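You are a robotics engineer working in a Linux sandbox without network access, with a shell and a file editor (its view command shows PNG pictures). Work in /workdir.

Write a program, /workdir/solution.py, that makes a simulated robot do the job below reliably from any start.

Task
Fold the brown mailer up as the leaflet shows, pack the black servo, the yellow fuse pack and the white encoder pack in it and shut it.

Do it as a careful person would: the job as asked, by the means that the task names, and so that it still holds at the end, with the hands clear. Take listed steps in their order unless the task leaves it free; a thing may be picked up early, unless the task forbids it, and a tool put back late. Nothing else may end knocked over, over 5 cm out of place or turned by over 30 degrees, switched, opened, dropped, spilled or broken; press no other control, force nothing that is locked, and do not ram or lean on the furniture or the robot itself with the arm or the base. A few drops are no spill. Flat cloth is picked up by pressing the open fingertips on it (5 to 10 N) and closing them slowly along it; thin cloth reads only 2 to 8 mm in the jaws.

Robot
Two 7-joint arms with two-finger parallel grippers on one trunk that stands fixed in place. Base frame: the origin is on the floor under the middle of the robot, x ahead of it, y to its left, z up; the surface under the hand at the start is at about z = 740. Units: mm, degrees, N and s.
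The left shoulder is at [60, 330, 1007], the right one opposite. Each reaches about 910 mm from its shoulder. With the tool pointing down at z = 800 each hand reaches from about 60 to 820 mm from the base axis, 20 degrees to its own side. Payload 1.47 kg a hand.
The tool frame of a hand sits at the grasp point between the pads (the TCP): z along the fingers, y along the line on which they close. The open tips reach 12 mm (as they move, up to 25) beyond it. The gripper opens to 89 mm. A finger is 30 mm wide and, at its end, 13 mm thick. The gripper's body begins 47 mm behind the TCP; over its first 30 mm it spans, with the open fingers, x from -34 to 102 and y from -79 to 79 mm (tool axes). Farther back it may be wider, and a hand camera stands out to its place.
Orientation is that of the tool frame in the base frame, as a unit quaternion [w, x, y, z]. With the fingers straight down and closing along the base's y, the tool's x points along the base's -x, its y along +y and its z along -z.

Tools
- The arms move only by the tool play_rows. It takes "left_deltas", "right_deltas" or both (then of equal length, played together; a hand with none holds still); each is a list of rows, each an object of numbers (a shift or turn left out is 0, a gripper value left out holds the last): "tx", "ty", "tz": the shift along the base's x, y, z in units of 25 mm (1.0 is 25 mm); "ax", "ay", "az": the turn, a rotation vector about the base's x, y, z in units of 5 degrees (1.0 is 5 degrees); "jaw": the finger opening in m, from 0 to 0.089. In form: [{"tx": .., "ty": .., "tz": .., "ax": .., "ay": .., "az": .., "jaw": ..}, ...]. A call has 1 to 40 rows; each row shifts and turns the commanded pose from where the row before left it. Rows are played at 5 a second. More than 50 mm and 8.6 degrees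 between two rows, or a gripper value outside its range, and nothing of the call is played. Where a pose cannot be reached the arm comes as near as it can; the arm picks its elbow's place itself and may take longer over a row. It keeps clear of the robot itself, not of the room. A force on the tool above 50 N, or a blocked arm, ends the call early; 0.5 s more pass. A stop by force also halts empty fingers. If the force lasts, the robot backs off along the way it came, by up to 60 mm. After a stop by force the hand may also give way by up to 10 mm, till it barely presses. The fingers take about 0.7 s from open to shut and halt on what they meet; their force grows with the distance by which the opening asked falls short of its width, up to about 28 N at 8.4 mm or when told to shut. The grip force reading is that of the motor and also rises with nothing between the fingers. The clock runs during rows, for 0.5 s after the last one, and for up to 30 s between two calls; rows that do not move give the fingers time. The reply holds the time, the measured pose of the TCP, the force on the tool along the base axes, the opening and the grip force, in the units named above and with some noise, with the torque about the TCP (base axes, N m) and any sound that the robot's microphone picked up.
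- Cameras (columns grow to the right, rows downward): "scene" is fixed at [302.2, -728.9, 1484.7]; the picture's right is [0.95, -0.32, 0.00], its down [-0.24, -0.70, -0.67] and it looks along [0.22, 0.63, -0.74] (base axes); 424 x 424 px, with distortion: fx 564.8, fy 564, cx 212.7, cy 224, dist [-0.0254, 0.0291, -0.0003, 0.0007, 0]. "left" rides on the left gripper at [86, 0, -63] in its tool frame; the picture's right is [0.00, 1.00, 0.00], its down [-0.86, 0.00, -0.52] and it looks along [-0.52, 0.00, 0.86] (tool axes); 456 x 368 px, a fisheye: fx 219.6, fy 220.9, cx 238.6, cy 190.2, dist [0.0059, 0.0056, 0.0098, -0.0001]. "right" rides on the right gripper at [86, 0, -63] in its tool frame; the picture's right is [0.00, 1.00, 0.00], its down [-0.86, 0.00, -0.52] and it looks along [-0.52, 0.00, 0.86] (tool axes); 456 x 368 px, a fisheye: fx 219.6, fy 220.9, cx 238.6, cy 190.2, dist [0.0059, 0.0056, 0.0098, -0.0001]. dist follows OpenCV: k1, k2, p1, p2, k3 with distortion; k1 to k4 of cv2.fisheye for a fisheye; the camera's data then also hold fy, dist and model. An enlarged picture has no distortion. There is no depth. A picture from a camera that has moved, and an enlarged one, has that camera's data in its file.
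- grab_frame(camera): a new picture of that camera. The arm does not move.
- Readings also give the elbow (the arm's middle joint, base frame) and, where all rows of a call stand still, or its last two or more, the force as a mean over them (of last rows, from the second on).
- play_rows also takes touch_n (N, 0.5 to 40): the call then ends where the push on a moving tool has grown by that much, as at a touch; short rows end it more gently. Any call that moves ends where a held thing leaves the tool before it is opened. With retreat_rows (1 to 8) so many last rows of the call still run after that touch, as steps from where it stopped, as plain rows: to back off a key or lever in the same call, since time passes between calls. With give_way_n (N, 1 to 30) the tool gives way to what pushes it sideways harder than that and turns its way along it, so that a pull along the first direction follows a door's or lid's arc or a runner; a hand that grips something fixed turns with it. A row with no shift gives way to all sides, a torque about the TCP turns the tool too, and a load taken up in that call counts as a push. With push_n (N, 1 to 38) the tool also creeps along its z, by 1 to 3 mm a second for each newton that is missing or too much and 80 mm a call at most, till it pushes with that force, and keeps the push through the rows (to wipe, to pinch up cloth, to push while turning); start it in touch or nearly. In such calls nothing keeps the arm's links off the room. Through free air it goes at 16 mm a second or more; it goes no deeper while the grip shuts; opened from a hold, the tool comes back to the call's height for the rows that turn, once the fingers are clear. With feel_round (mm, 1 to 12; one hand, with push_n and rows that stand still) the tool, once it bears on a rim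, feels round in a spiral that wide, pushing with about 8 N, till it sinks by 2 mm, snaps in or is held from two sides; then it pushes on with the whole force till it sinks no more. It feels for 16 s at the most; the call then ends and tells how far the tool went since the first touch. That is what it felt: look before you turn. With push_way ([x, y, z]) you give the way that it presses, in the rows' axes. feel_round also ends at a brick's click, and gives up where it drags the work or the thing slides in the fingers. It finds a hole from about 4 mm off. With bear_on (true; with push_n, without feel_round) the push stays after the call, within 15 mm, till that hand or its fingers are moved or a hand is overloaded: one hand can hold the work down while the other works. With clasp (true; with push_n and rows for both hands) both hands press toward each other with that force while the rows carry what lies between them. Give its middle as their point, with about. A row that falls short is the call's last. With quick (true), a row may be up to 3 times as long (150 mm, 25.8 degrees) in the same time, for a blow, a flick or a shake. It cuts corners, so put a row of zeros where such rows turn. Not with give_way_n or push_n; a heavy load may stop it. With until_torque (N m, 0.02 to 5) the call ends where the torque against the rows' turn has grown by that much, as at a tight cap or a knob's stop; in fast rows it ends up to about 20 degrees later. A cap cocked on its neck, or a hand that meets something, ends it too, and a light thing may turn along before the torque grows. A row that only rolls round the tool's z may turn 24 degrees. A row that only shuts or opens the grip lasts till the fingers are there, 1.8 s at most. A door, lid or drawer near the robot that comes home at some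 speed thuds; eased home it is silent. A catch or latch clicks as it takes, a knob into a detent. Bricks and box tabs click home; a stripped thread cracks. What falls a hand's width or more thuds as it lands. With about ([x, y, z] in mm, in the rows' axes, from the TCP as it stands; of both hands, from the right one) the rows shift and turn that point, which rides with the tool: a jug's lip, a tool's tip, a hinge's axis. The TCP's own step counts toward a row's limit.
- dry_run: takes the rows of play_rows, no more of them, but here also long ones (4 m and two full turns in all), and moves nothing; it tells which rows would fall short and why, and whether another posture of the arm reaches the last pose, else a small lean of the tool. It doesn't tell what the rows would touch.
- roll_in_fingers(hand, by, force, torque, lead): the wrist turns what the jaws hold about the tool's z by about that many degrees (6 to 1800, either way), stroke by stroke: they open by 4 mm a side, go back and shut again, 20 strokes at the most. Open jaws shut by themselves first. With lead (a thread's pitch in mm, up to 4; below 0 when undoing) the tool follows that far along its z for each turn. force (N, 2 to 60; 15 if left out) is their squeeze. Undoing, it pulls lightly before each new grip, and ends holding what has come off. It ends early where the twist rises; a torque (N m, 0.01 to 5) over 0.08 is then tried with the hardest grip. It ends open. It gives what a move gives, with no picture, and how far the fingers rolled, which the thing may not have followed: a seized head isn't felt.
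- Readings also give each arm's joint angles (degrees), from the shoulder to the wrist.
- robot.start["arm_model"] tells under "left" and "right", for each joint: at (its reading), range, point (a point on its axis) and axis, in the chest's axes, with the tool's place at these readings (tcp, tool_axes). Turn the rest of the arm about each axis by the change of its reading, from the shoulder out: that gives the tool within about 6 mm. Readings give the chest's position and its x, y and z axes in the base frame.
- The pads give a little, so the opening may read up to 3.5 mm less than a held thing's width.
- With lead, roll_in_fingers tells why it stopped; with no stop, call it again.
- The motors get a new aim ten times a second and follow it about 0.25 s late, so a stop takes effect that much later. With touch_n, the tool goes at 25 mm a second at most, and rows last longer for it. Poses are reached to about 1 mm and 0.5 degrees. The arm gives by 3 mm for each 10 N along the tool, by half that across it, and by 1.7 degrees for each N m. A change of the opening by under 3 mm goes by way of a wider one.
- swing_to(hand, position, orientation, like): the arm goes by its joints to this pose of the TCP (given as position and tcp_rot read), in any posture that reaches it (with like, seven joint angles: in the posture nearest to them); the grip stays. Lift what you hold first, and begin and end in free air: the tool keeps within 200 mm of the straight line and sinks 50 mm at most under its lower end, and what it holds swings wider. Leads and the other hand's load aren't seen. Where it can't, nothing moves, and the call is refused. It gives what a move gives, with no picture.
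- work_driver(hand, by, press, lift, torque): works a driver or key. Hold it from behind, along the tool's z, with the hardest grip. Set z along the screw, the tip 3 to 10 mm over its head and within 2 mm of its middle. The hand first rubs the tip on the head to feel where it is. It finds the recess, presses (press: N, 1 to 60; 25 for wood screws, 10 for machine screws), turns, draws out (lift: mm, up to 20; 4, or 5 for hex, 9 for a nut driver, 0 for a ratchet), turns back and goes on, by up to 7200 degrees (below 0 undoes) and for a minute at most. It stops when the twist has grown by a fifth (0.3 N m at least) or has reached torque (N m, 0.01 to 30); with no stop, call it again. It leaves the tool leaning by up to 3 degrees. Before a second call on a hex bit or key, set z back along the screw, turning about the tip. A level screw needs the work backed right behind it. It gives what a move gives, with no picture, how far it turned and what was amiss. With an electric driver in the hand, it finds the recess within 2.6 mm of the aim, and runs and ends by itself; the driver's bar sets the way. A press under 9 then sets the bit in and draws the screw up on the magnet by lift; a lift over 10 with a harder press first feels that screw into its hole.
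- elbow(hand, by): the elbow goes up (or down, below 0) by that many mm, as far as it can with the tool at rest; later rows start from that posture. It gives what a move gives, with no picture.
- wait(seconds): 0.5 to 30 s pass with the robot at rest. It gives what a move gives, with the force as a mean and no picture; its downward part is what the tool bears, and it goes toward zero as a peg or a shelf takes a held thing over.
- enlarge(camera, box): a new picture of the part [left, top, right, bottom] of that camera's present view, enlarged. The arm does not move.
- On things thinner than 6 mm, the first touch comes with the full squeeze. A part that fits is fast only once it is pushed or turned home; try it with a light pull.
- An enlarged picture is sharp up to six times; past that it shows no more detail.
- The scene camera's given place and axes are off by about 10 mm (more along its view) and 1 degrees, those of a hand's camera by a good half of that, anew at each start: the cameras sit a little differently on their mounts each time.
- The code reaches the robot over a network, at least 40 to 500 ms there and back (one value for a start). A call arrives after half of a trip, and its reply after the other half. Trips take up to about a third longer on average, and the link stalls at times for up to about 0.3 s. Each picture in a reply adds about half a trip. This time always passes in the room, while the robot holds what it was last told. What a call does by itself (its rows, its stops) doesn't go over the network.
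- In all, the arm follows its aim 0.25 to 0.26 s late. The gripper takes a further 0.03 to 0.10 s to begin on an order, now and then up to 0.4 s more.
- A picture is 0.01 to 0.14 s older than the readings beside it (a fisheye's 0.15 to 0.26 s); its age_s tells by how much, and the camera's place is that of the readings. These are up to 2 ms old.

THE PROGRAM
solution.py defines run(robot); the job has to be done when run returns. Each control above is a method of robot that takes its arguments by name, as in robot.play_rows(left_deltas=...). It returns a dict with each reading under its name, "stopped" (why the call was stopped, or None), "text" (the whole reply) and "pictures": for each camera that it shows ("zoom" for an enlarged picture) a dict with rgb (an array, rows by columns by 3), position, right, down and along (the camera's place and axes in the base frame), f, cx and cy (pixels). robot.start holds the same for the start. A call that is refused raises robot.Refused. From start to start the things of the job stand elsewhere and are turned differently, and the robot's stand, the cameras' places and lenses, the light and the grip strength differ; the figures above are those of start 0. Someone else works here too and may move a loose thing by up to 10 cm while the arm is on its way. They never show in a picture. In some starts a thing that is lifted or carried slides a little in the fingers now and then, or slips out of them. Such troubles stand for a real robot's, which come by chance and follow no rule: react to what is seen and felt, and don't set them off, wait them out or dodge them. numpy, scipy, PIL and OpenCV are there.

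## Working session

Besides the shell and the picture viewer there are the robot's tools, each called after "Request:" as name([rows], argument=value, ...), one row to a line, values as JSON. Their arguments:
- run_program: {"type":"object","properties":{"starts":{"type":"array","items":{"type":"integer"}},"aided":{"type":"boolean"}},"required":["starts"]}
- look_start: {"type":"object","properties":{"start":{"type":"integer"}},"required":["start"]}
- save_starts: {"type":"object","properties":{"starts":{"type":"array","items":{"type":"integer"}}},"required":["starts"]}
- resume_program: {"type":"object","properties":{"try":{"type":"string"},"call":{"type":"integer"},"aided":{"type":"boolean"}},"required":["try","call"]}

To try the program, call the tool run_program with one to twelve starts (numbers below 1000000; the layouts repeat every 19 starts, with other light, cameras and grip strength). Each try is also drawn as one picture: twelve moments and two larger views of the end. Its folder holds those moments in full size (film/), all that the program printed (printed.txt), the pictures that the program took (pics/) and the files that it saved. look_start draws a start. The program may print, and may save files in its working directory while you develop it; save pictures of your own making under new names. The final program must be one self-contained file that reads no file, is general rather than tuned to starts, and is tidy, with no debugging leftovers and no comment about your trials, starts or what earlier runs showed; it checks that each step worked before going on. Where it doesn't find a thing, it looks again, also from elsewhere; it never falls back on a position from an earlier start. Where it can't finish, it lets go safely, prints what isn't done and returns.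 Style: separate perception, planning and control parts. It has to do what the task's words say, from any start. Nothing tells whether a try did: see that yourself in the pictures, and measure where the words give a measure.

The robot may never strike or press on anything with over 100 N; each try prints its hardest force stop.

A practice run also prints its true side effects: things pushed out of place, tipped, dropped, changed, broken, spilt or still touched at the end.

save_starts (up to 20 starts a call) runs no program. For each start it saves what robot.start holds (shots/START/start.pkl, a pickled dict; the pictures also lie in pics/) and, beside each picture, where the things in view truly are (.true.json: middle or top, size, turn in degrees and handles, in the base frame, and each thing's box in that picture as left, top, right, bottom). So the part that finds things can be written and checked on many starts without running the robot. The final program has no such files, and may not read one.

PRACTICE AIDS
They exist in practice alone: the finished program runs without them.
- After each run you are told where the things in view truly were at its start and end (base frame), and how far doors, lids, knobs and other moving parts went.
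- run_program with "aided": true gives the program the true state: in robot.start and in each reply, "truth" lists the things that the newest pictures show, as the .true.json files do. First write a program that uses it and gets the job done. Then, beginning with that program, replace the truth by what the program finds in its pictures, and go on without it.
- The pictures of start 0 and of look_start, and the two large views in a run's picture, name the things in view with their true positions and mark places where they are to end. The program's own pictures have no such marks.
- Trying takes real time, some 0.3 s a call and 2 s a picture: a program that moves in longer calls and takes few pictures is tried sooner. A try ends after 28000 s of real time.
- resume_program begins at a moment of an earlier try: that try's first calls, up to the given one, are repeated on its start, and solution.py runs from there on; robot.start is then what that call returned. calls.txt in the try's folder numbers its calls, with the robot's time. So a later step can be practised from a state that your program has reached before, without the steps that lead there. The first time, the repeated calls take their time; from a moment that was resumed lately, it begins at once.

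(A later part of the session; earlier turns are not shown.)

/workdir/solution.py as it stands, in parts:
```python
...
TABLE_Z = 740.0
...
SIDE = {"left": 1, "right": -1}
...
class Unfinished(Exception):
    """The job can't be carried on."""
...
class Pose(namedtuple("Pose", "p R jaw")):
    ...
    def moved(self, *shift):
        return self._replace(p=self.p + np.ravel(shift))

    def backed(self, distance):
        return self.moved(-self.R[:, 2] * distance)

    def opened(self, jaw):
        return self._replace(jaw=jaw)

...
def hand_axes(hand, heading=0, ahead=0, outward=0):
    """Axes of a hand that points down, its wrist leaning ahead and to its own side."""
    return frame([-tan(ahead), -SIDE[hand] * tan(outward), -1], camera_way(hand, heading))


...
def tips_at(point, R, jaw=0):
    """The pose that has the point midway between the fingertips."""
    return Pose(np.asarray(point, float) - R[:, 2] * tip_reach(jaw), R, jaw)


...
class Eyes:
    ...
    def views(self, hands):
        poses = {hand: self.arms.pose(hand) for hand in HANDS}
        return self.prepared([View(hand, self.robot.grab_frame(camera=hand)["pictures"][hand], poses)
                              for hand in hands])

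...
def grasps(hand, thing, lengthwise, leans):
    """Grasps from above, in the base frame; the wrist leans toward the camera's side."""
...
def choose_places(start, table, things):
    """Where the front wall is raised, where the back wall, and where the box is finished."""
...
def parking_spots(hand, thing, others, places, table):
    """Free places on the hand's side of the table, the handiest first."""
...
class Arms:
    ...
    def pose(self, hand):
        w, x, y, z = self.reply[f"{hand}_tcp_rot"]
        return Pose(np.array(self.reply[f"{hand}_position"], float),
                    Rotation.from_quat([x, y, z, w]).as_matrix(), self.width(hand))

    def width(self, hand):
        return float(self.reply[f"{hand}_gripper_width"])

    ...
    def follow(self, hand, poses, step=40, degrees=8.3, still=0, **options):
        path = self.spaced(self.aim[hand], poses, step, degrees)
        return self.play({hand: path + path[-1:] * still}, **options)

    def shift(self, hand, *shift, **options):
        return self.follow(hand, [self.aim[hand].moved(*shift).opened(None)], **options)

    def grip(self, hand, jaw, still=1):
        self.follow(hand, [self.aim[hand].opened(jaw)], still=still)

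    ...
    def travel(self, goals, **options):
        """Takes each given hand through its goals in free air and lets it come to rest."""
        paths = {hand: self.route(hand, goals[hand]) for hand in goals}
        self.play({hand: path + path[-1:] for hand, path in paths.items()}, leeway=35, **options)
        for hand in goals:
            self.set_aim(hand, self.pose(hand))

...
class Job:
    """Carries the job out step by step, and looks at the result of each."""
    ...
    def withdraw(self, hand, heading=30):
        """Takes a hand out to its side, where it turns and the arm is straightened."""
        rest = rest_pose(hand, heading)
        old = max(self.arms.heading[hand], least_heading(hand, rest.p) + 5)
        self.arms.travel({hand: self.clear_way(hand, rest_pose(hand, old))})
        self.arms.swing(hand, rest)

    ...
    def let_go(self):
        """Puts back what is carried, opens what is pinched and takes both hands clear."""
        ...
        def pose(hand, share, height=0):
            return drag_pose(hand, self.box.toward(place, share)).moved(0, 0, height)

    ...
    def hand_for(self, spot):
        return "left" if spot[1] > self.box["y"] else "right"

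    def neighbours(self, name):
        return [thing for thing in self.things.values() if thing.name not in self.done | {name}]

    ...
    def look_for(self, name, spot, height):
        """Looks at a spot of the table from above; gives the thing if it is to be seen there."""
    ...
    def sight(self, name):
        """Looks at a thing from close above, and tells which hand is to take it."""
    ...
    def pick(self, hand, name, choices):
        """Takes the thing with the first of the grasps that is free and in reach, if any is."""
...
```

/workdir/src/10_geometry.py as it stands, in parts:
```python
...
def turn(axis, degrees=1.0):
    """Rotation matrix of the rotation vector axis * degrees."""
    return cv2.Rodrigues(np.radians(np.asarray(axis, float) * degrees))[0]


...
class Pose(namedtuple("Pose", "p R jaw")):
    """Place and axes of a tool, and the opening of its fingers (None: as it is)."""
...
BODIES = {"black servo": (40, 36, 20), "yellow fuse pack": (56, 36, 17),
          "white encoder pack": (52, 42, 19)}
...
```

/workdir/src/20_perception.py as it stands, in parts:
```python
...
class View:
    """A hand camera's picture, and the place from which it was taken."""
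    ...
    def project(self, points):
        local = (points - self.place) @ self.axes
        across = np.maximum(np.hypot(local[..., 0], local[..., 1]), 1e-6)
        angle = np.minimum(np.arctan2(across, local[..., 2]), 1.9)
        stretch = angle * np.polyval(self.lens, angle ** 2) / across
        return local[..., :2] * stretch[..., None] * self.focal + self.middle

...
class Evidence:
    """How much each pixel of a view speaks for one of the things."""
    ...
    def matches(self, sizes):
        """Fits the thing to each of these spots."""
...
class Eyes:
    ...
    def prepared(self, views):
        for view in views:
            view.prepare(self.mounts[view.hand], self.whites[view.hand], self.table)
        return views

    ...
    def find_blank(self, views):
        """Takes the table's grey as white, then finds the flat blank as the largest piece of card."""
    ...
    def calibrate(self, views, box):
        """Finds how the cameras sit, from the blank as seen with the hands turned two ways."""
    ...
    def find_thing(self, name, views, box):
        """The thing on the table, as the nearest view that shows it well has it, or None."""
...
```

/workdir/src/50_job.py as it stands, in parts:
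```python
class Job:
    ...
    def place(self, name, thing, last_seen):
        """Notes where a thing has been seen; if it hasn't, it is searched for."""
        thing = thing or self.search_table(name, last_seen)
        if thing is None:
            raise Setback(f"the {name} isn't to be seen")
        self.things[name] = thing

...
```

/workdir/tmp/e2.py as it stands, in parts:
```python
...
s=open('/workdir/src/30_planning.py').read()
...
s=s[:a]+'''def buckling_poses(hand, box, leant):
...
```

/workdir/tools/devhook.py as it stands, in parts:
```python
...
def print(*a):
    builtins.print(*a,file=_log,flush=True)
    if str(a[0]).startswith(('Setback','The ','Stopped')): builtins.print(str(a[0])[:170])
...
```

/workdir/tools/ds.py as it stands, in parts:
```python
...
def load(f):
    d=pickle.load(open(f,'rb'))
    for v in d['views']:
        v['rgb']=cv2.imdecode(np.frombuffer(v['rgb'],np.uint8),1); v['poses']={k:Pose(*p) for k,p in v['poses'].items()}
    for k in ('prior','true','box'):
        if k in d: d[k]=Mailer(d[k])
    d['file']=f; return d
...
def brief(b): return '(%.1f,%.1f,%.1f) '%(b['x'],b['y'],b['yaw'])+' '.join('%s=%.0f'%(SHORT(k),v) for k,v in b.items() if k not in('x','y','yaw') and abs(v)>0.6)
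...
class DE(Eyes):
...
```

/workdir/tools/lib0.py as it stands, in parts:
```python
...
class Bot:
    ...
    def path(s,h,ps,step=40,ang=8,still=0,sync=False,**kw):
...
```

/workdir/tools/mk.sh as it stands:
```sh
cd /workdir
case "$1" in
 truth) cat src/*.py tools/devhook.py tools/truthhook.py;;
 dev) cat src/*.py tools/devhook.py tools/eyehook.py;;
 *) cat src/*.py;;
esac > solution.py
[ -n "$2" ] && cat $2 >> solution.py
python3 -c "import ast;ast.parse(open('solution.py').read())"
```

```bash
cd /workdir; cat tools/t_things.py; cat tools/ds.py; cat tools/eyehook.py; cat tools/devhook.py; cat tools/faults.py; ls runs | wc -l; du -sh runs; df -h . | tail -1
```

```text
exec(open('/workdir/tools/ds.py').read())
cv2.setNumThreads(1)
from multiprocessing import Pool
def draw(v,rgb,t,col):
    im=rgb
    for h in (0,t.size[2]):
        c=np.array([(-1,-1,1),(1,-1,1),(1,1,1),(-1,1,1)])*[t.size[0]/2,t.size[1]/2,h]@turn(Z,t.yaw).T+t.foot
        cv2.polylines(im,[np.int32(v.project(c)*16)],True,col,1,cv2.LINE_AA,4)
def one(run):
    E=own(load(files(run,'thing')[0])) if run>'054' else cached(run); out=[]
    jobs=[(files(run,'calib')[0],n) for n in BODIES]+[(f,None) for f in files(run,'thing')]
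    for f,n in jobs:
        d=load(f); V=E.prepared(mkviews(d)); kind='survey' if n else 'close'; T=d['all'] if n else d['T']; n=n or d['name']; box=fixrock(d.get('box',d.get('true')))
        if n not in T or n[0] not in os.environ.get('N','bwy') or kind=='close' and len(V)>1: continue
        tt=T[n]; M=[]
        for k,v in enumerate(V):
            ev=Evidence(v,n,box); M+=[(float(a),float(np.linalg.norm(t.foot-v.place)),tuple(t),k,[round(float(g(t[1:4],t.size)),2) for g in (ev.score,ev.outline,ev.printed)]) for a,t in ev.matches([BODIES[n]])]
        out.append((kind,n,f,tt,M))
    return out
if __name__=='__main__':
    with Pool(2) as p: R=sum(p.map(one,[r for r in RUNS if r.replace('050','052')==r or r.replace('050','052') not in RUNS],1),[])
    pickle.dump(R,open('/tmp/things.pkl','wb'))
    S={}; bad=[]
    for kind,n,f,tt,M in R:
        isok=lambda m:np.hypot(m[2][1]-tt['centre'][0],m[2][2]-tt['centre'][1])<25
        ok=[m for m in M if isok(m)]; no=[m for m in M if not isok(m)]
        best=max(ok,key=lambda m:m[0]-m[1]/1000) if ok else None
        e=(best[0],best[2][1]-tt['centre'][0],best[2][2]-tt['centre'][1],wrap(best[2][3]-tt['yaw'],180)) if best else (0,99,99,99)
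        S.setdefault((kind,n),[]).append((*e,max([m[0] for m in no]+[-1])))
        if no and max(no)[0]>0.35: bad.append((max(no)[0],n,f,max(no),'F'))
        if e[0]<0.8: bad.append((1.5,n,f,best or (0,0,(n,*tt['centre'][:2],tt['yaw'],BODIES[n]),0),'weak'))
    for k,A in sorted(S.items()):
        A=np.array(A); print(k,len(A),'score min/med %.2f %.2f'%(A[:,0].min(),np.median(A[:,0])),'false max %.2f'%A[:,4].max(),'err med',np.median(abs(A[:,1:4]),0).round(1),'max',abs(A[:,1:4]).max(0).round(1))
    ims=[];L=[]; seen={}
    for _,n,f,m,why in sorted(bad,key=lambda b:-b[0]):
        key=(n,f[-9:],why); seen[key]=seen.get(key,0)+1
        if seen[key]>4 or len(ims)>=16: continue
        d=load(f); v=(own(load(files(f.split('/')[-2],'thing')[0])) if 'eyes' in d else cached(f.split('/')[-2])).prepared(mkviews(d))[m[3]]; im=np.uint8(255*(d['views'][m[3]]['rgb']/255)**0.7); draw(v,im,Thing(*m[2]),(0,255,255)); ims.append(im); L.append('%s %s %s %.2f'%(f.split('runs/')[1][:-10],n[:5],why,m[0])+str(m[4:]))
    if ims: sheet('/tmp/bad.png',ims,4,1,L)
"""dataset access + program source"""
import sys,glob,pickle,time,os,numpy as np,cv2
exec(''.join(open(f).read() for f in sorted(glob.glob('/workdir/src/*.py'))))
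def load(f):
    d=pickle.load(open(f,'rb'))
    for v in d['views']:
        v['rgb']=cv2.imdecode(np.frombuffer(v['rgb'],np.uint8),1); v['poses']={k:Pose(*p) for k,p in v['poses'].items()}
    for k in ('prior','true','box'):
        if k in d: d[k]=Mailer(d[k])
    d['file']=f; return d
def files(run,kind='*'): return sorted(glob.glob(f'/workdir/runs/{run}/v*_{kind}.pkl'))
def sheet(path,ims,cols,scale=1,labels=None):
    ims=[cv2.resize(i,None,fx=scale,fy=scale,interpolation=cv2.INTER_AREA if scale<1 else cv2.INTER_LINEAR) for i in ims]
    h=max(i.shape[0] for i in ims); w=max(i.shape[1] for i in ims); o=np.zeros((h*-(-len(ims)//cols),w*cols,3),np.uint8)
    for k,i in enumerate(ims):
        if i.ndim==2: i=np.dstack([i]*3)
        i=np.ascontiguousarray(i)
        if labels: cv2.putText(i,str(labels[k]),(3,13),0,0.45,(255,0,0),1)
        o[k//cols*h:k//cols*h+i.shape[0],k%cols*w:k%cols*w+i.shape[1]]=i
    cv2.imwrite(path,o[...,::-1])
SHORT=lambda n:''.join({'left':'L','right':'R','lid':'lid','tuck':'tuck','flap':'','wall':'w','wing':'g'}.get(w,w[0]) for w in n.split())
def brief(b): return '(%.1f,%.1f,%.1f) '%(b['x'],b['y'],b['yaw'])+' '.join('%s=%.0f'%(SHORT(k),v) for k,v in b.items() if k not in('x','y','yaw') and abs(v)>0.6)
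def mkviews(d): return [View(v['hand'],v,v['poses']) for v in d['views']]
def fixrock(b):
    b=Mailer(b)
    if 'rock' in b: b['rocked']=float(b.pop('rock')>12)
    return b
class DE(Eyes):
    def __init__(s): Eyes.__init__(s,None,None)
    def views(s,hands): return s.prepared(s.cur)
RUNS=[r for r in [os.path.basename(os.path.dirname(f)) for f in sorted(glob.glob('/workdir/runs/*/v002_calib.pkl'))] if r[:3] not in ('053','055')]
def eyes_for(run):
    E=DE(); d=load(files(run,'calib')[0]); V=E.prepared(mkviews(d)); b0=E.find_blank(V[:2]); b=E.calibrate(E.prepared(V),b0); return E,V,b0,b,d
def overlay(v,box,rgb):
    im=cv2.resize(np.uint8(255*(rgb/255)**0.7),None,fx=2,fy=2); im[~cv2.resize(np.uint8(v.usable),None,fx=2,fy=2).astype(bool),2]=160
    for p in np.split(v.project(RIMS.placed(box)),RIMS.breaks): cv2.polylines(im,[np.int32((p*2+0.5)*16)],True,(0,255,255),1,cv2.LINE_AA,4)
    s=Silhouette(v,box,4)
    for p,w,o,t in zip(s.target,s.weight,s.offset,s.on_table): cv2.circle(im,tuple(np.int32(p*2+1).tolist()),2,(0,255,0) if w>0.4 and abs(o)<1.8 else (255,0,0) if t else (255,255,0),-1)
    return im
def cached(run):
    m,w,t=pickle.load(open('/workdir/tools/cache.pkl','rb'))[run]; E=DE(); E.mounts,E.whites,E.table=m,w,Table(*t); return E
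def own(d):
    E=DE(); m,w,t=d['eyes']; E.mounts,E.whites,E.table=m,w,t and Table(*t); return E


# ---- DEV: perception logged against truth, saving all views
import pickle
from scipy.optimize import least_squares
SHORT=lambda n:''.join({'left':'L','right':'R','lid':'lid','tuck':'tuck','flap':'','wall':'w','wing':'g'}.get(w,w[0]) for w in n.split())
def brief(b): return '(%.1f,%.1f,%.1f) '%(b['x'],b['y'],b['yaw'])+' '.join('%s=%.0f'%(SHORT(k),v) for k,v in b.items() if k not in('x','y','yaw') and abs(v)>0.6)
def true_box(T,prior):
    b=Mailer(prior); data=[]
    for n,t in T.items():
        if 'now' in t: b[n[13:]]=t['now']
    for n,t in T.items():
        if 'now' in t:
            k=n[13:]; pn=PANELS[k]; u={'front ear':-88.2,'back ear':88.2,'lid wing':172.3}.get(k.split(' ',1)[-1],pn.hinge[0])
            data.append((pn.parent,np.array([u,pn.hinge[1],1.4]),np.array(t['pivot'])))
    if 'brown mailer' in T:
        t=T['brown mailer']; data.append(('base',np.array([0,0,1.4]),np.array(t['centre']))); b.update(x=t['centre'][0],y=t['centre'][1],yaw=t['yaw']+90,rocked=t['tilt']/max(b['back wall'],5))
    if len(data)<3: return b
    keys=('x','y','yaw','rocked'); x0=np.array([b[k] for k in keys],float)
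    def f(x):
        P=b.but(dict(zip(keys,x))).placed(); return np.r_[np.concatenate([P[n][0]@p+P[n][1]-q for n,p,q in data]),(x-x0)[2:]*[0.7,50]]
    return b.but(dict(zip(keys,map(float,least_squares(f,x0,loss='soft_l1').x))))
_Eyes=Eyes
class LogEyes(_Eyes):
    n=0; all={}
    def views(s,hands):
        out=[]; s.T={}; poses={k:s.arms.pose(k) for k in HANDS}
        for h in hands:
            r=s.robot.grab_frame(camera=h); c=dict(r['pictures'][h]); s.T.update({t['name']:t for t in r.get('truth',[])})
            v=View(h,c,poses); c['rgb']=cv2.imencode('.png',c['rgb'])[1].tobytes(); c['hand']=h; c['poses']={k:tuple(p) for k,p in poses.items()}; v.raw=c; out.append(v)
        s.all={**s.all,**s.T}; s.last=out
        return s.prepared(out)
    def save(s,kind,views,**d):
        LogEyes.n+=1; d={k:(dict(v) if isinstance(v,Mailer) else v) for k,v in d.items()}
        pickle.dump(dict(kind=kind,T=s.T,views=[v.raw for v in views],eyes=(s.mounts,s.whites,s.table and tuple(s.table)),**d),open('v%03d_%s.pkl'%(LogEyes.n,kind),'wb'))
    def diff(s,b,T):
        if not s.T: return ''
        return ' | err %s '%np.round([b[k]-T[k] for k in('x','y','yaw')],1)+' '.join('%s%+.0f'%(SHORT(k),b[k]-T[k]) for k in T if k not in('x','y','yaw') and abs(b[k]-T[k])>(0.6 if k=='rocked' else 3.5))
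    def find_blank(s,views): s.save('blank',views); return _Eyes.find_blank(s,views)
    def calibrate(s,views,box):
        T=true_box(s.all,box); s.save('calib',views,true=T,all=s.all); b=_Eyes.calibrate(s,views,box); print('start',brief(b),s.diff(b,T),np.round(s.table,2)); return b
    def find_thing(s,name,views,box):
        s.save('thing',views,name=name,box=box,all=s.all); th=_Eyes.find_thing(s,name,views,box); t=s.all.get(name)
        print('  v%d'%LogEyes.n,name,th and (np.round(th[1:4]).tolist(),th.size),t and th and 'err %s tilt %s'%(np.round([th.x-t['centre'][0],th.y-t['centre'][1],wrap(th.yaw-t['yaw'],180)]),t['tilt']) or t and t['centre'] or ''); return th
    def track(s,box,loose):
        b=None
        try: b=_Eyes.track(s,box,loose); return b
        finally:
            T=true_box(s.T,b or box); s.save('track',s.last,prior=box,loose=loose,true=T,found=b)
            print('  v%d t%.0f'%(LogEyes.n,s.arms.reply['clock']),b and 'ag%.2f '%agreement(s.last,b)+brief(b)+s.diff(b,T) or 'LOST '+brief(T))
    def is_packed(s,name,box):
        r=_Eyes.is_packed(s,name,box); t=s.all.get(name); s.save('packed',s.last,name=name,box=box)
        print('   packed',name,r,[[int(area_in_box(v,box,n)) for v in s.last] for n in BODIES],t and (box.from_base(np.array(t['centre'])).round(),t['yaw'],t['tilt'])); return r
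Eyes=LogEyes


# ---- DEV: logging
import builtins
_log=open('log.txt','w')
def print(*a):
    builtins.print(*a,file=_log,flush=True)
    if str(a[0]).startswith(('Setback','The ','Stopped')): builtins.print(str(a[0])[:170])
_insist=Job.insist
def insist(s,what,*a): print('##',what,'t%.0f'%s.arms.reply.get('clock',0)); return _insist(s,what,*a)
Job.insist=insist
_note=Arms.note
def note(s,r):
    _note(s,r); s.calls=getattr(s,'calls',0)+1
    odd=[l[:170] for l in r['text'].split('\n') if not l.startswith(('left_','right_','chest','clock','truth','stops so far')) and 'joints allow' not in l and 'as much as was asked' not in l]
    F=[np.linalg.norm(s.force(h)) for h in HANDS]
    if odd or max(F)>24: print('   ! t%.0f'%r['clock'],odd,[s.force(h).round().tolist() for h in HANDS] if max(F)>24 else '')
Arms.note=note
_sd=Job.check_held
def ch(s,hand,name,grasp): print('    held',name,s.arms.width(hand),'lean',grasp.lean,'head %.0f'%s.arms.heading[hand]); _sd(s,hand,name,grasp)
Job.check_held=ch
_note2=Arms.note
def note2(s,r):
    _note2(s,r)
    for h in HANDS:
        q=np.array(r[h+'_joint angles']); lo,hi=QQ.get(h,(q,q)); QQ[h]=np.minimum(lo,q),np.maximum(hi,q)
QQ={}
Arms.note=note2
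_insist2=Job.insist
def insist2(s,what,*a):
    try: return _insist2(s,what,*a)
    finally:
        print('   Q',*[h[0]+' '+' '.join('%d:%d'%(a,b) for a,b in zip(*QQ[h])) for h in QQ]); QQ.clear()
Job.insist=insist2
_sw=Arms.swing
def sw(s,hand,pose):
    q=np.round(s.reply[hand+'_joint angles']).astype(int).tolist(); t=s.reply['clock']; _sw(s,hand,pose); print('   swing',hand,q,np.round(s.reply[hand+'_joint angles']).astype(int).tolist(),'%.1fs'%(s.reply['clock']-t))
Arms.swing=sw


# ---- DEV: ear sweep log and forced failures
def truth_now(s):
    T={}
    for c in ('scene','left','right')[:3 if getattr(s,'earing',0) else 1]: T.update({t['name']:t for t in s.arms.robot.grab_frame(camera=c).get('truth',[])})
    return true_box(T,s.box) if T else None
_go=Job.go
def go(s,hand,*p,**k):
    if getattr(s,'earing',0) and k.get('still')==15 and s.box[hand+' back ear']<72:
        out=[]
        b=truth_now(s); out.append('bw%.0f e%.0f'%(b['back wall'],b[hand+' back ear']))
        for i in range(0,12,3):
            _go(s,hand,*p[i:i+3],step=12); b=truth_now(s)
            out.append('bw%.0f e%.0f g%.0f'%(b['back wall'],b[hand+' back ear'],b[hand+' lid wing']))
        print('   E',hand,' | '.join(out)); p=p[12:]
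    if getattr(s,'shutting',0) and len(p)==3 and k.get('step')==8:
        go(s,hand,p[0],**k); go(s,hand,p[1],**k); p=p[2:]
    r=_go(s,hand,*p,**k)
    if getattr(s,'shutting',0):
        b=truth_now(s); tip=b.spot('tuck flap',286,0)[0]; fw=b.spot('front wall',-119,0,CARD)[0]
        print('   S %-4s d(%.1f %.1f %.1f) bw%.0f lid%.0f tuck%.0f wg %.0f %.0f tip-fw(%.0f,%.0f)'%(hand[0]+str(len(p)),*[b[k]-s.box[k] for k in('x','y','yaw')],b['back wall'],b['lid'],b['tuck flap'],b['left lid wing'],b['right lid wing'],*(tip-fw)[[0,2]]),[s.arms.force(h).round().astype(int).tolist() for h in HANDS],s.arms.width('right'))
    return r
Job.go=go
_fe=Job.fold_ears
def fe(s,hand,attempt):
    s.earing=EARLOG
    try: _fe(s,hand,attempt)
    finally: s.earing=0
Job.fold_ears=fe
_ls=Job.lock_side
def ls(s,hand,cage):
    tried=s.__dict__.setdefault('tried',set())
    if hand in tried or not SIDEFAULT or hand=='left' or int(s.box['y']*1000)%3==0: return _ls(s,hand,cage)
    tried.add(hand); n=(0,1,1,0,2)[int(s.box['x']*1000)%5]
    print('The trial failure of the side',hand,n)
    s.go(hand,*cage,step=6); cl=closing_poses(hand)
    for pose,step in zip(cl[:(1,4,4)[n]],(6,4,4,4)): s.go(hand,pose,step=step)
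    if n==2: s.go(hand,cl[-1].opened(0),still=3)
    s.arms.grip(hand,80,still=2); s.arms.shift(hand,0,0,115); s.arms.grip(hand,0)
    if n<2:
        top=wall_top_press(hand); s.go(hand,top.moved(0,0,10),step=20,still=2); s.go(hand,top.moved(0,0,-12),step=2,touch_n=14); s.lift_off(hand,80)
    return False
Job.lock_side=ls
_shut=Job.shut
def shut(s,attempt):
    global TUCK_IN
    s.shutting=1; keep=TUCK_IN
    if attempt==0 and SHUTFAULT:
        TUCK_IN=(76,82)[int(s.box['x']*1000)%2]; print('The trial failure of the lid',TUCK_IN)
    try: _shut(s,attempt)
    finally: TUCK_IN=keep
Job.shut=shut
EARLOG,SIDEFAULT,SHUTFAULT=0,0,1

Job.ATTEMPTS=3
157
4.0G	runs
/dev/vda        252G  5.4G   76G   7% /
```

```bash
cd /workdir; cat > tools/plain.py <<'E'
"""views of a plain run's pictures"""
exec(open('/workdir/tools/ds.py').read())
import json
from PIL import Image
CAM=np.array([[0,1,0],[-0.857,0,-0.515],[-0.515,0,0.857]]).T
def pic(f,jaw=89):
    c=json.load(open(f[:-3]+'json')); c['rgb']=np.array(Image.open(f).convert('RGB')); hand=f.split('_')[-1][:-4]
    A=np.column_stack([c[k] for k in('right','down','along')]); U,_,Vt=np.linalg.svd(A@CAM.T); R=U@Vt
    v=View(hand,c,{hand:Pose(np.array(c['position'])-R@[86,0,-63],R,jaw)}); v.rgb=c['rgb']; v.file=f; return v
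def plain_eyes(run):
    fs=[f for f in sorted(glob.glob(f'/workdir/runs/{run}/pics/*.png')) if '000_' not in f]
    E=DE(); V=[pic(f) for f in fs[:4]]; b=E.find_blank(E.prepared(V[:2])); b=E.calibrate(E.prepared(V),b); return E,b,fs
def draw(v,im,t,col):
    for h in (0,t.size[2]):
        c=np.array([(-1,-1,1),(1,-1,1),(1,1,1),(-1,1,1)])*[t.size[0]/2,t.size[1]/2,h]@turn(Z,t.yaw).T+t.foot
        cv2.polylines(im,[np.int32(v.project(c)*16)],True,col,1,cv2.LINE_AA,4)
E
cat > tmp/t106.py <<'E'
exec(open('/workdir/tools/plain.py').read())
E,b,fs=plain_eyes('064_start106'); print(brief(b),E.table)
name='black servo'; a,bb,c=BODIES[name]; seen=[]
for f in fs:
    k=int(os.path.basename(f)[:3])
    if 'left' not in f or not(38<=k<=133 or k>=398): continue
    v=E.prepared([pic(f)])[0]
    if any(np.linalg.norm(v.place-p)<3 for p in seen): continue
    seen.append(v.place)
    ev=Evidence(v,name,b); M=sorted(ev.matches([(a,bb,c),(a,c,bb),(bb,c,a)]),reverse=True)
    print(k,v.place.round(),E.find_thing(name,[v],b) is not None)
    for m,t in M[:3]: print('     %.2f'%m,np.round(t[1:4]),t.size,[round(float(g(t[1:4],t.size)),2) for g in (ev.score,ev.outline,ev.printed)])
E
python3 tmp/t106.py
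```

```text
(412.5,-31.8,-7.1)  Table(edge=np.float64(233.75), slope=np.float64(-0.005454207996143144), far=np.float64(697.0), left=np.float64(525.0), right=np.float64(-666.0))
38 [ 278.  160. 1075.] False
     0.97 [365. 248. 103.] (40, 20, 36) [0.53, 0.88, 1.0]
     0.87 [365. 246. 101.] (36, 20, 40) [0.49, 0.86, 0.95]
     0.60 [368. 252. 156.] (40, 36, 20) [0.26, 0.67, 1.0]
45 [389. 226. 955.] False
     1.02 [368. 246. 114.] (40, 20, 36) [0.75, 0.77, 0.6]
     1.01 [367. 247. 114.] (40, 20, 36) [0.74, 0.76, 0.62]
     0.96 [367. 247. 117.] (36, 20, 40) [0.72, 0.71, 0.64]
49 [399. 202. 908.] True
     1.15 [366. 247. 114.] (40, 20, 36) [0.79, 0.98, 0.66]
     1.13 [366. 246. 117.] (40, 20, 36) [0.78, 0.96, 0.62]
     1.05 [367. 246. 117.] (36, 20, 40) [0.77, 0.8, 0.65]
61 [606. 234. 931.] True
     1.15 [367. 251.  97.] (40, 36, 20) [0.81, 0.71, 1.0]
     1.14 [370. 248. 126.] (36, 20, 40) [0.78, 0.72, 1.0]
     1.08 [373. 248.  96.] (40, 20, 36) [0.8, 0.55, 1.0]
67 [289. 202. 954.] False
     0.93 [367. 248. 111.] (40, 20, 36) [0.56, 0.94, 0.74]
     0.90 [364. 247. 102.] (36, 20, 40) [0.51, 0.88, 0.95]
     0.73 [370. 256. -10.] (40, 36, 20) [0.38, 0.7, 1.0]
74 [ 288.  208. 1014.] False
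     0.87 [366. 247. 105.] (40, 20, 36) [0.49, 0.94, 0.56]
     0.82 [364. 246. 111.] (36, 20, 40) [0.43, 0.97, 0.5]
     0.64 [368. 252. 167.] (40, 36, 20) [0.33, 0.62, 1.0]
80 [ 441.  198. 1014.] True
     1.18 [369. 248. 111.] (40, 20, 36) [0.81, 0.76, 1.0]
     1.13 [369. 248. 112.] (36, 20, 40) [0.79, 0.68, 1.0]
     0.74 [368. 254. 116.] (40, 36, 20) [0.37, 0.75, 1.0]
86 [290. 232. 956.] False
     0.96 [365. 249. 102.] (40, 20, 36) [0.57, 0.93, 0.93]
     0.86 [365. 247. 108.] (36, 20, 40) [0.48, 0.95, 0.66]
     0.69 [370. 252. 169.] (40, 36, 20) [0.36, 0.66, 1.0]
98 [ 304.  338. 1016.] True
     1.19 [366. 250. 113.] (40, 20, 36) [0.75, 0.87, 1.0]
     1.16 [365. 251. 112.] (40, 20, 36) [0.75, 0.83, 1.0]
     1.06 [365. 250. 110.] (36, 20, 40) [0.64, 0.85, 1.0]
104 [286. 233. 955.] False
     0.89 [367. 247. 108.] (40, 20, 36) [0.51, 0.95, 0.73]
     0.87 [363. 247. 106.] (36, 20, 40) [0.48, 0.97, 0.84]
     0.69 [369. 253. 167.] (40, 36, 20) [0.38, 0.61, 1.0]
398 [ 539.   74. 1084.] False
     0.91 [ 425. -111.   33.] (40, 20, 36) [0.6, 0.61, 1.0]
     0.88 [ 425. -113.   30.] (36, 20, 40) [0.59, 0.57, 1.0]
     0.85 [424.   8.  98.] (40, 20, 36) [0.6, 0.5, 1.0]
409 [ 288.  203. 1015.] False
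     0.88 [365. 248. 108.] (40, 20, 36) [0.51, 0.93, 0.71]
     0.83 [365. 246. 114.] (36, 20, 40) [0.44, 0.97, 0.68]
     0.76 [ 510. -117.    8.] (36, 20, 40) [0.62, 0.27, 1.0]
415 [ 302.  334. 1014.] True
     1.11 [365. 249. 110.] (40, 20, 36) [0.67, 0.88, 1.0]
     1.08 [364. 254. 112.] (40, 20, 36) [0.7, 0.76, 1.0]
     1.03 [363. 257. 112.] (36, 20, 40) [0.65, 0.76, 1.0]
```

```bash
cd /workdir; cat > tmp/tilted.py <<'E'
exec(open('/workdir/tools/ds.py').read())
for f in sorted(glob.glob('/workdir/runs/*/v*_thing.pkl')):
    d=pickle.load(open(f,'rb'))
    for n in BODIES:
        t=d['T'].get(n)
        if t and t['tilt']>20 and t['centre'][2]<775: print(f[14:],d['name'][:5],n,t['centre'],t['tilt'],t['yaw'],len(d['views']))
E
python3 tmp/tilted.py | awk '{print}' | head -80
```

```text
054_start14/v009_thing.pkl yello black servo [390.0, 220.0, 750.0] 180 168.0 1
054_start14/v010_thing.pkl yello black servo [390.0, 220.0, 750.0] 180 168.0 1
054_start14/v011_thing.pkl yello black servo [390.0, 220.0, 750.0] 180 168.0 1
054_start14/v012_thing.pkl black black servo [390.0, 220.0, 750.0] 180 168.0 1
054_start14/v013_thing.pkl black black servo [390.0, 220.0, 750.0] 180 168.0 1
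054_start14/v014_thing.pkl black black servo [390.0, 220.0, 750.0] 180 168.0 1
054_start14/v015_thing.pkl black black servo [462.0, 321.0, 750.0] 180 31.0 1
054_start14/v046_thing.pkl black black servo [462.0, 321.0, 750.0] 180 31.0 1
054_start14/v047_thing.pkl black black servo [462.0, 321.0, 750.0] 180 31.0 1
054_start14/v050_thing.pkl yello black servo [485.0, -59.0, 753.0] 180 2.0 1
054_start14/v051_thing.pkl yello black servo [485.0, -59.0, 753.0] 180 2.0 1
054_start14/v054_thing.pkl white black servo [485.0, -60.0, 753.0] 180 2.0 1
054_start14/v055_thing.pkl white black servo [485.0, -60.0, 753.0] 180 2.0 1
056_start3/v009_thing.pkl yello black servo [489.0, 313.0, 750.0] 180 -25.0 1
056_start3/v010_thing.pkl yello black servo [489.0, 313.0, 750.0] 180 -25.0 1
056_start3/v011_thing.pkl yello black servo [489.0, 313.0, 750.0] 180 -25.0 1
056_start3/v012_thing.pkl black black servo [489.0, 313.0, 750.0] 180 -25.0 1
056_start3/v013_thing.pkl black black servo [489.0, 313.0, 750.0] 180 -25.0 1
056_start3/v014_thing.pkl black black servo [489.0, 313.0, 750.0] 180 -25.0 1
056_start3/v015_thing.pkl black black servo [463.0, 320.0, 750.0] 180 -149.0 1
056_start3/v043_thing.pkl black black servo [463.0, 320.0, 750.0] 180 -149.0 1
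056_start3/v044_thing.pkl black black servo [463.0, 320.0, 750.0] 180 -149.0 1
056_start3/v047_thing.pkl yello black servo [463.0, -60.0, 753.0] 180 179.0 1
056_start3/v048_thing.pkl yello black servo [463.0, -60.0, 753.0] 180 179.0 1
056_start3/v051_thing.pkl white black servo [463.0, -61.0, 753.0] 180 179.0 1
056_start3/v052_thing.pkl white black servo [463.0, -61.0, 753.0] 180 179.0 1
```

```bash
cd /workdir; cp solution.py old/solution_064.py; cat > tools/standup.py <<'E'


# ---- DEV: stands things on edge
def stand_up(s,name,lengthwise):
    hand=s.sight(name); s.places=choose_places(s.box,s.eyes.table,s.things.values())
    spots=parking_spots(hand,s.things[name],s.neighbours(name),s.places,s.eyes.table)
    grasp=s.pick(hand,name,lambda t: grasps(hand,t,lengthwise,(35,)))
    if grasp is None: print('The trial could not reach',name); return
    if name[0]=='b' : grasp=grasp._replace(width=s.arms.width(hand))
    L=BODIES[name][1 if lengthwise else 0]+(14 if name[0]=='b' and not lengthwise else 0)
    R=turn(Z,165*SIDE[hand])@hand_axes(hand,0,55)
    spot=spots[0]; pose=tips_at([*spot,TABLE_Z+L/2+1],R,grasp.width)
    s.arms.shift(hand,0,0,95,step=20,carrying=True)
    s.arms.travel({hand:[pose.moved(0,0,90).opened(None)]},carrying=True)
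    s.arms.follow(hand,[pose.moved(0,0,12).opened(None),pose.moved(0,0,-6).opened(None)],step=4,touch_n=2,carrying=True)
    s.arms.grip(hand,min(89,s.arms.width(hand)+22),still=2); del s.picked_at[hand]
    s.arms.follow(hand,[s.arms.aim[hand].backed(40),s.arms.aim[hand].backed(60).moved(0,0,110)],step=20)
    s.things[name]=s.things[name]._replace(x=spot[0],y=spot[1]); s.withdraw(hand)
_survey=Job.survey
def survey(s,attempt):
    _survey(s,attempt); rng=np.random.default_rng(int(abs(s.box['x'])*1000))
    _ch=Job.check_held; Job.check_held=lambda *a:None
    for name in BODIES:
        lengthwise=bool(rng.random()<(0.75 if name[0]=='b' else 0.6))
        try: stand_up(s,name,lengthwise)
        except (Setback,s.arms.robot.Refused) as e: print('The trial stand-up failed',name,e); s.let_go()
    Job.check_held=_ch
    if COLLECT:
        for name in BODIES:
            spot=s.things[name].foot
            for h,d in ((150,(0,0,0)),(210,(-60,50,0)),(210,(70,-40,0))):
                try: s.look_for(name,spot+d,h)
                except Setback as e: print('The look failed',e); s.let_go()
            hand=s.hand_for(spot)
            for head in (40,100,160):
                try:
                    s.arms.travel({hand:[tips_at(spot+Z*95,hand_axes(hand,head,-10),70)]}); s.eyes.find_thing(name,s.eyes.views([hand]),s.box)
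                except Setback as e: print('The look failed',e); s.let_go()
            s.withdraw(hand)
        raise Unfinished('trial over')
Job.survey=survey
COLLECT=1
E
sh tools/mk.sh dev tools/standup.py
```

```text
(no output)
```

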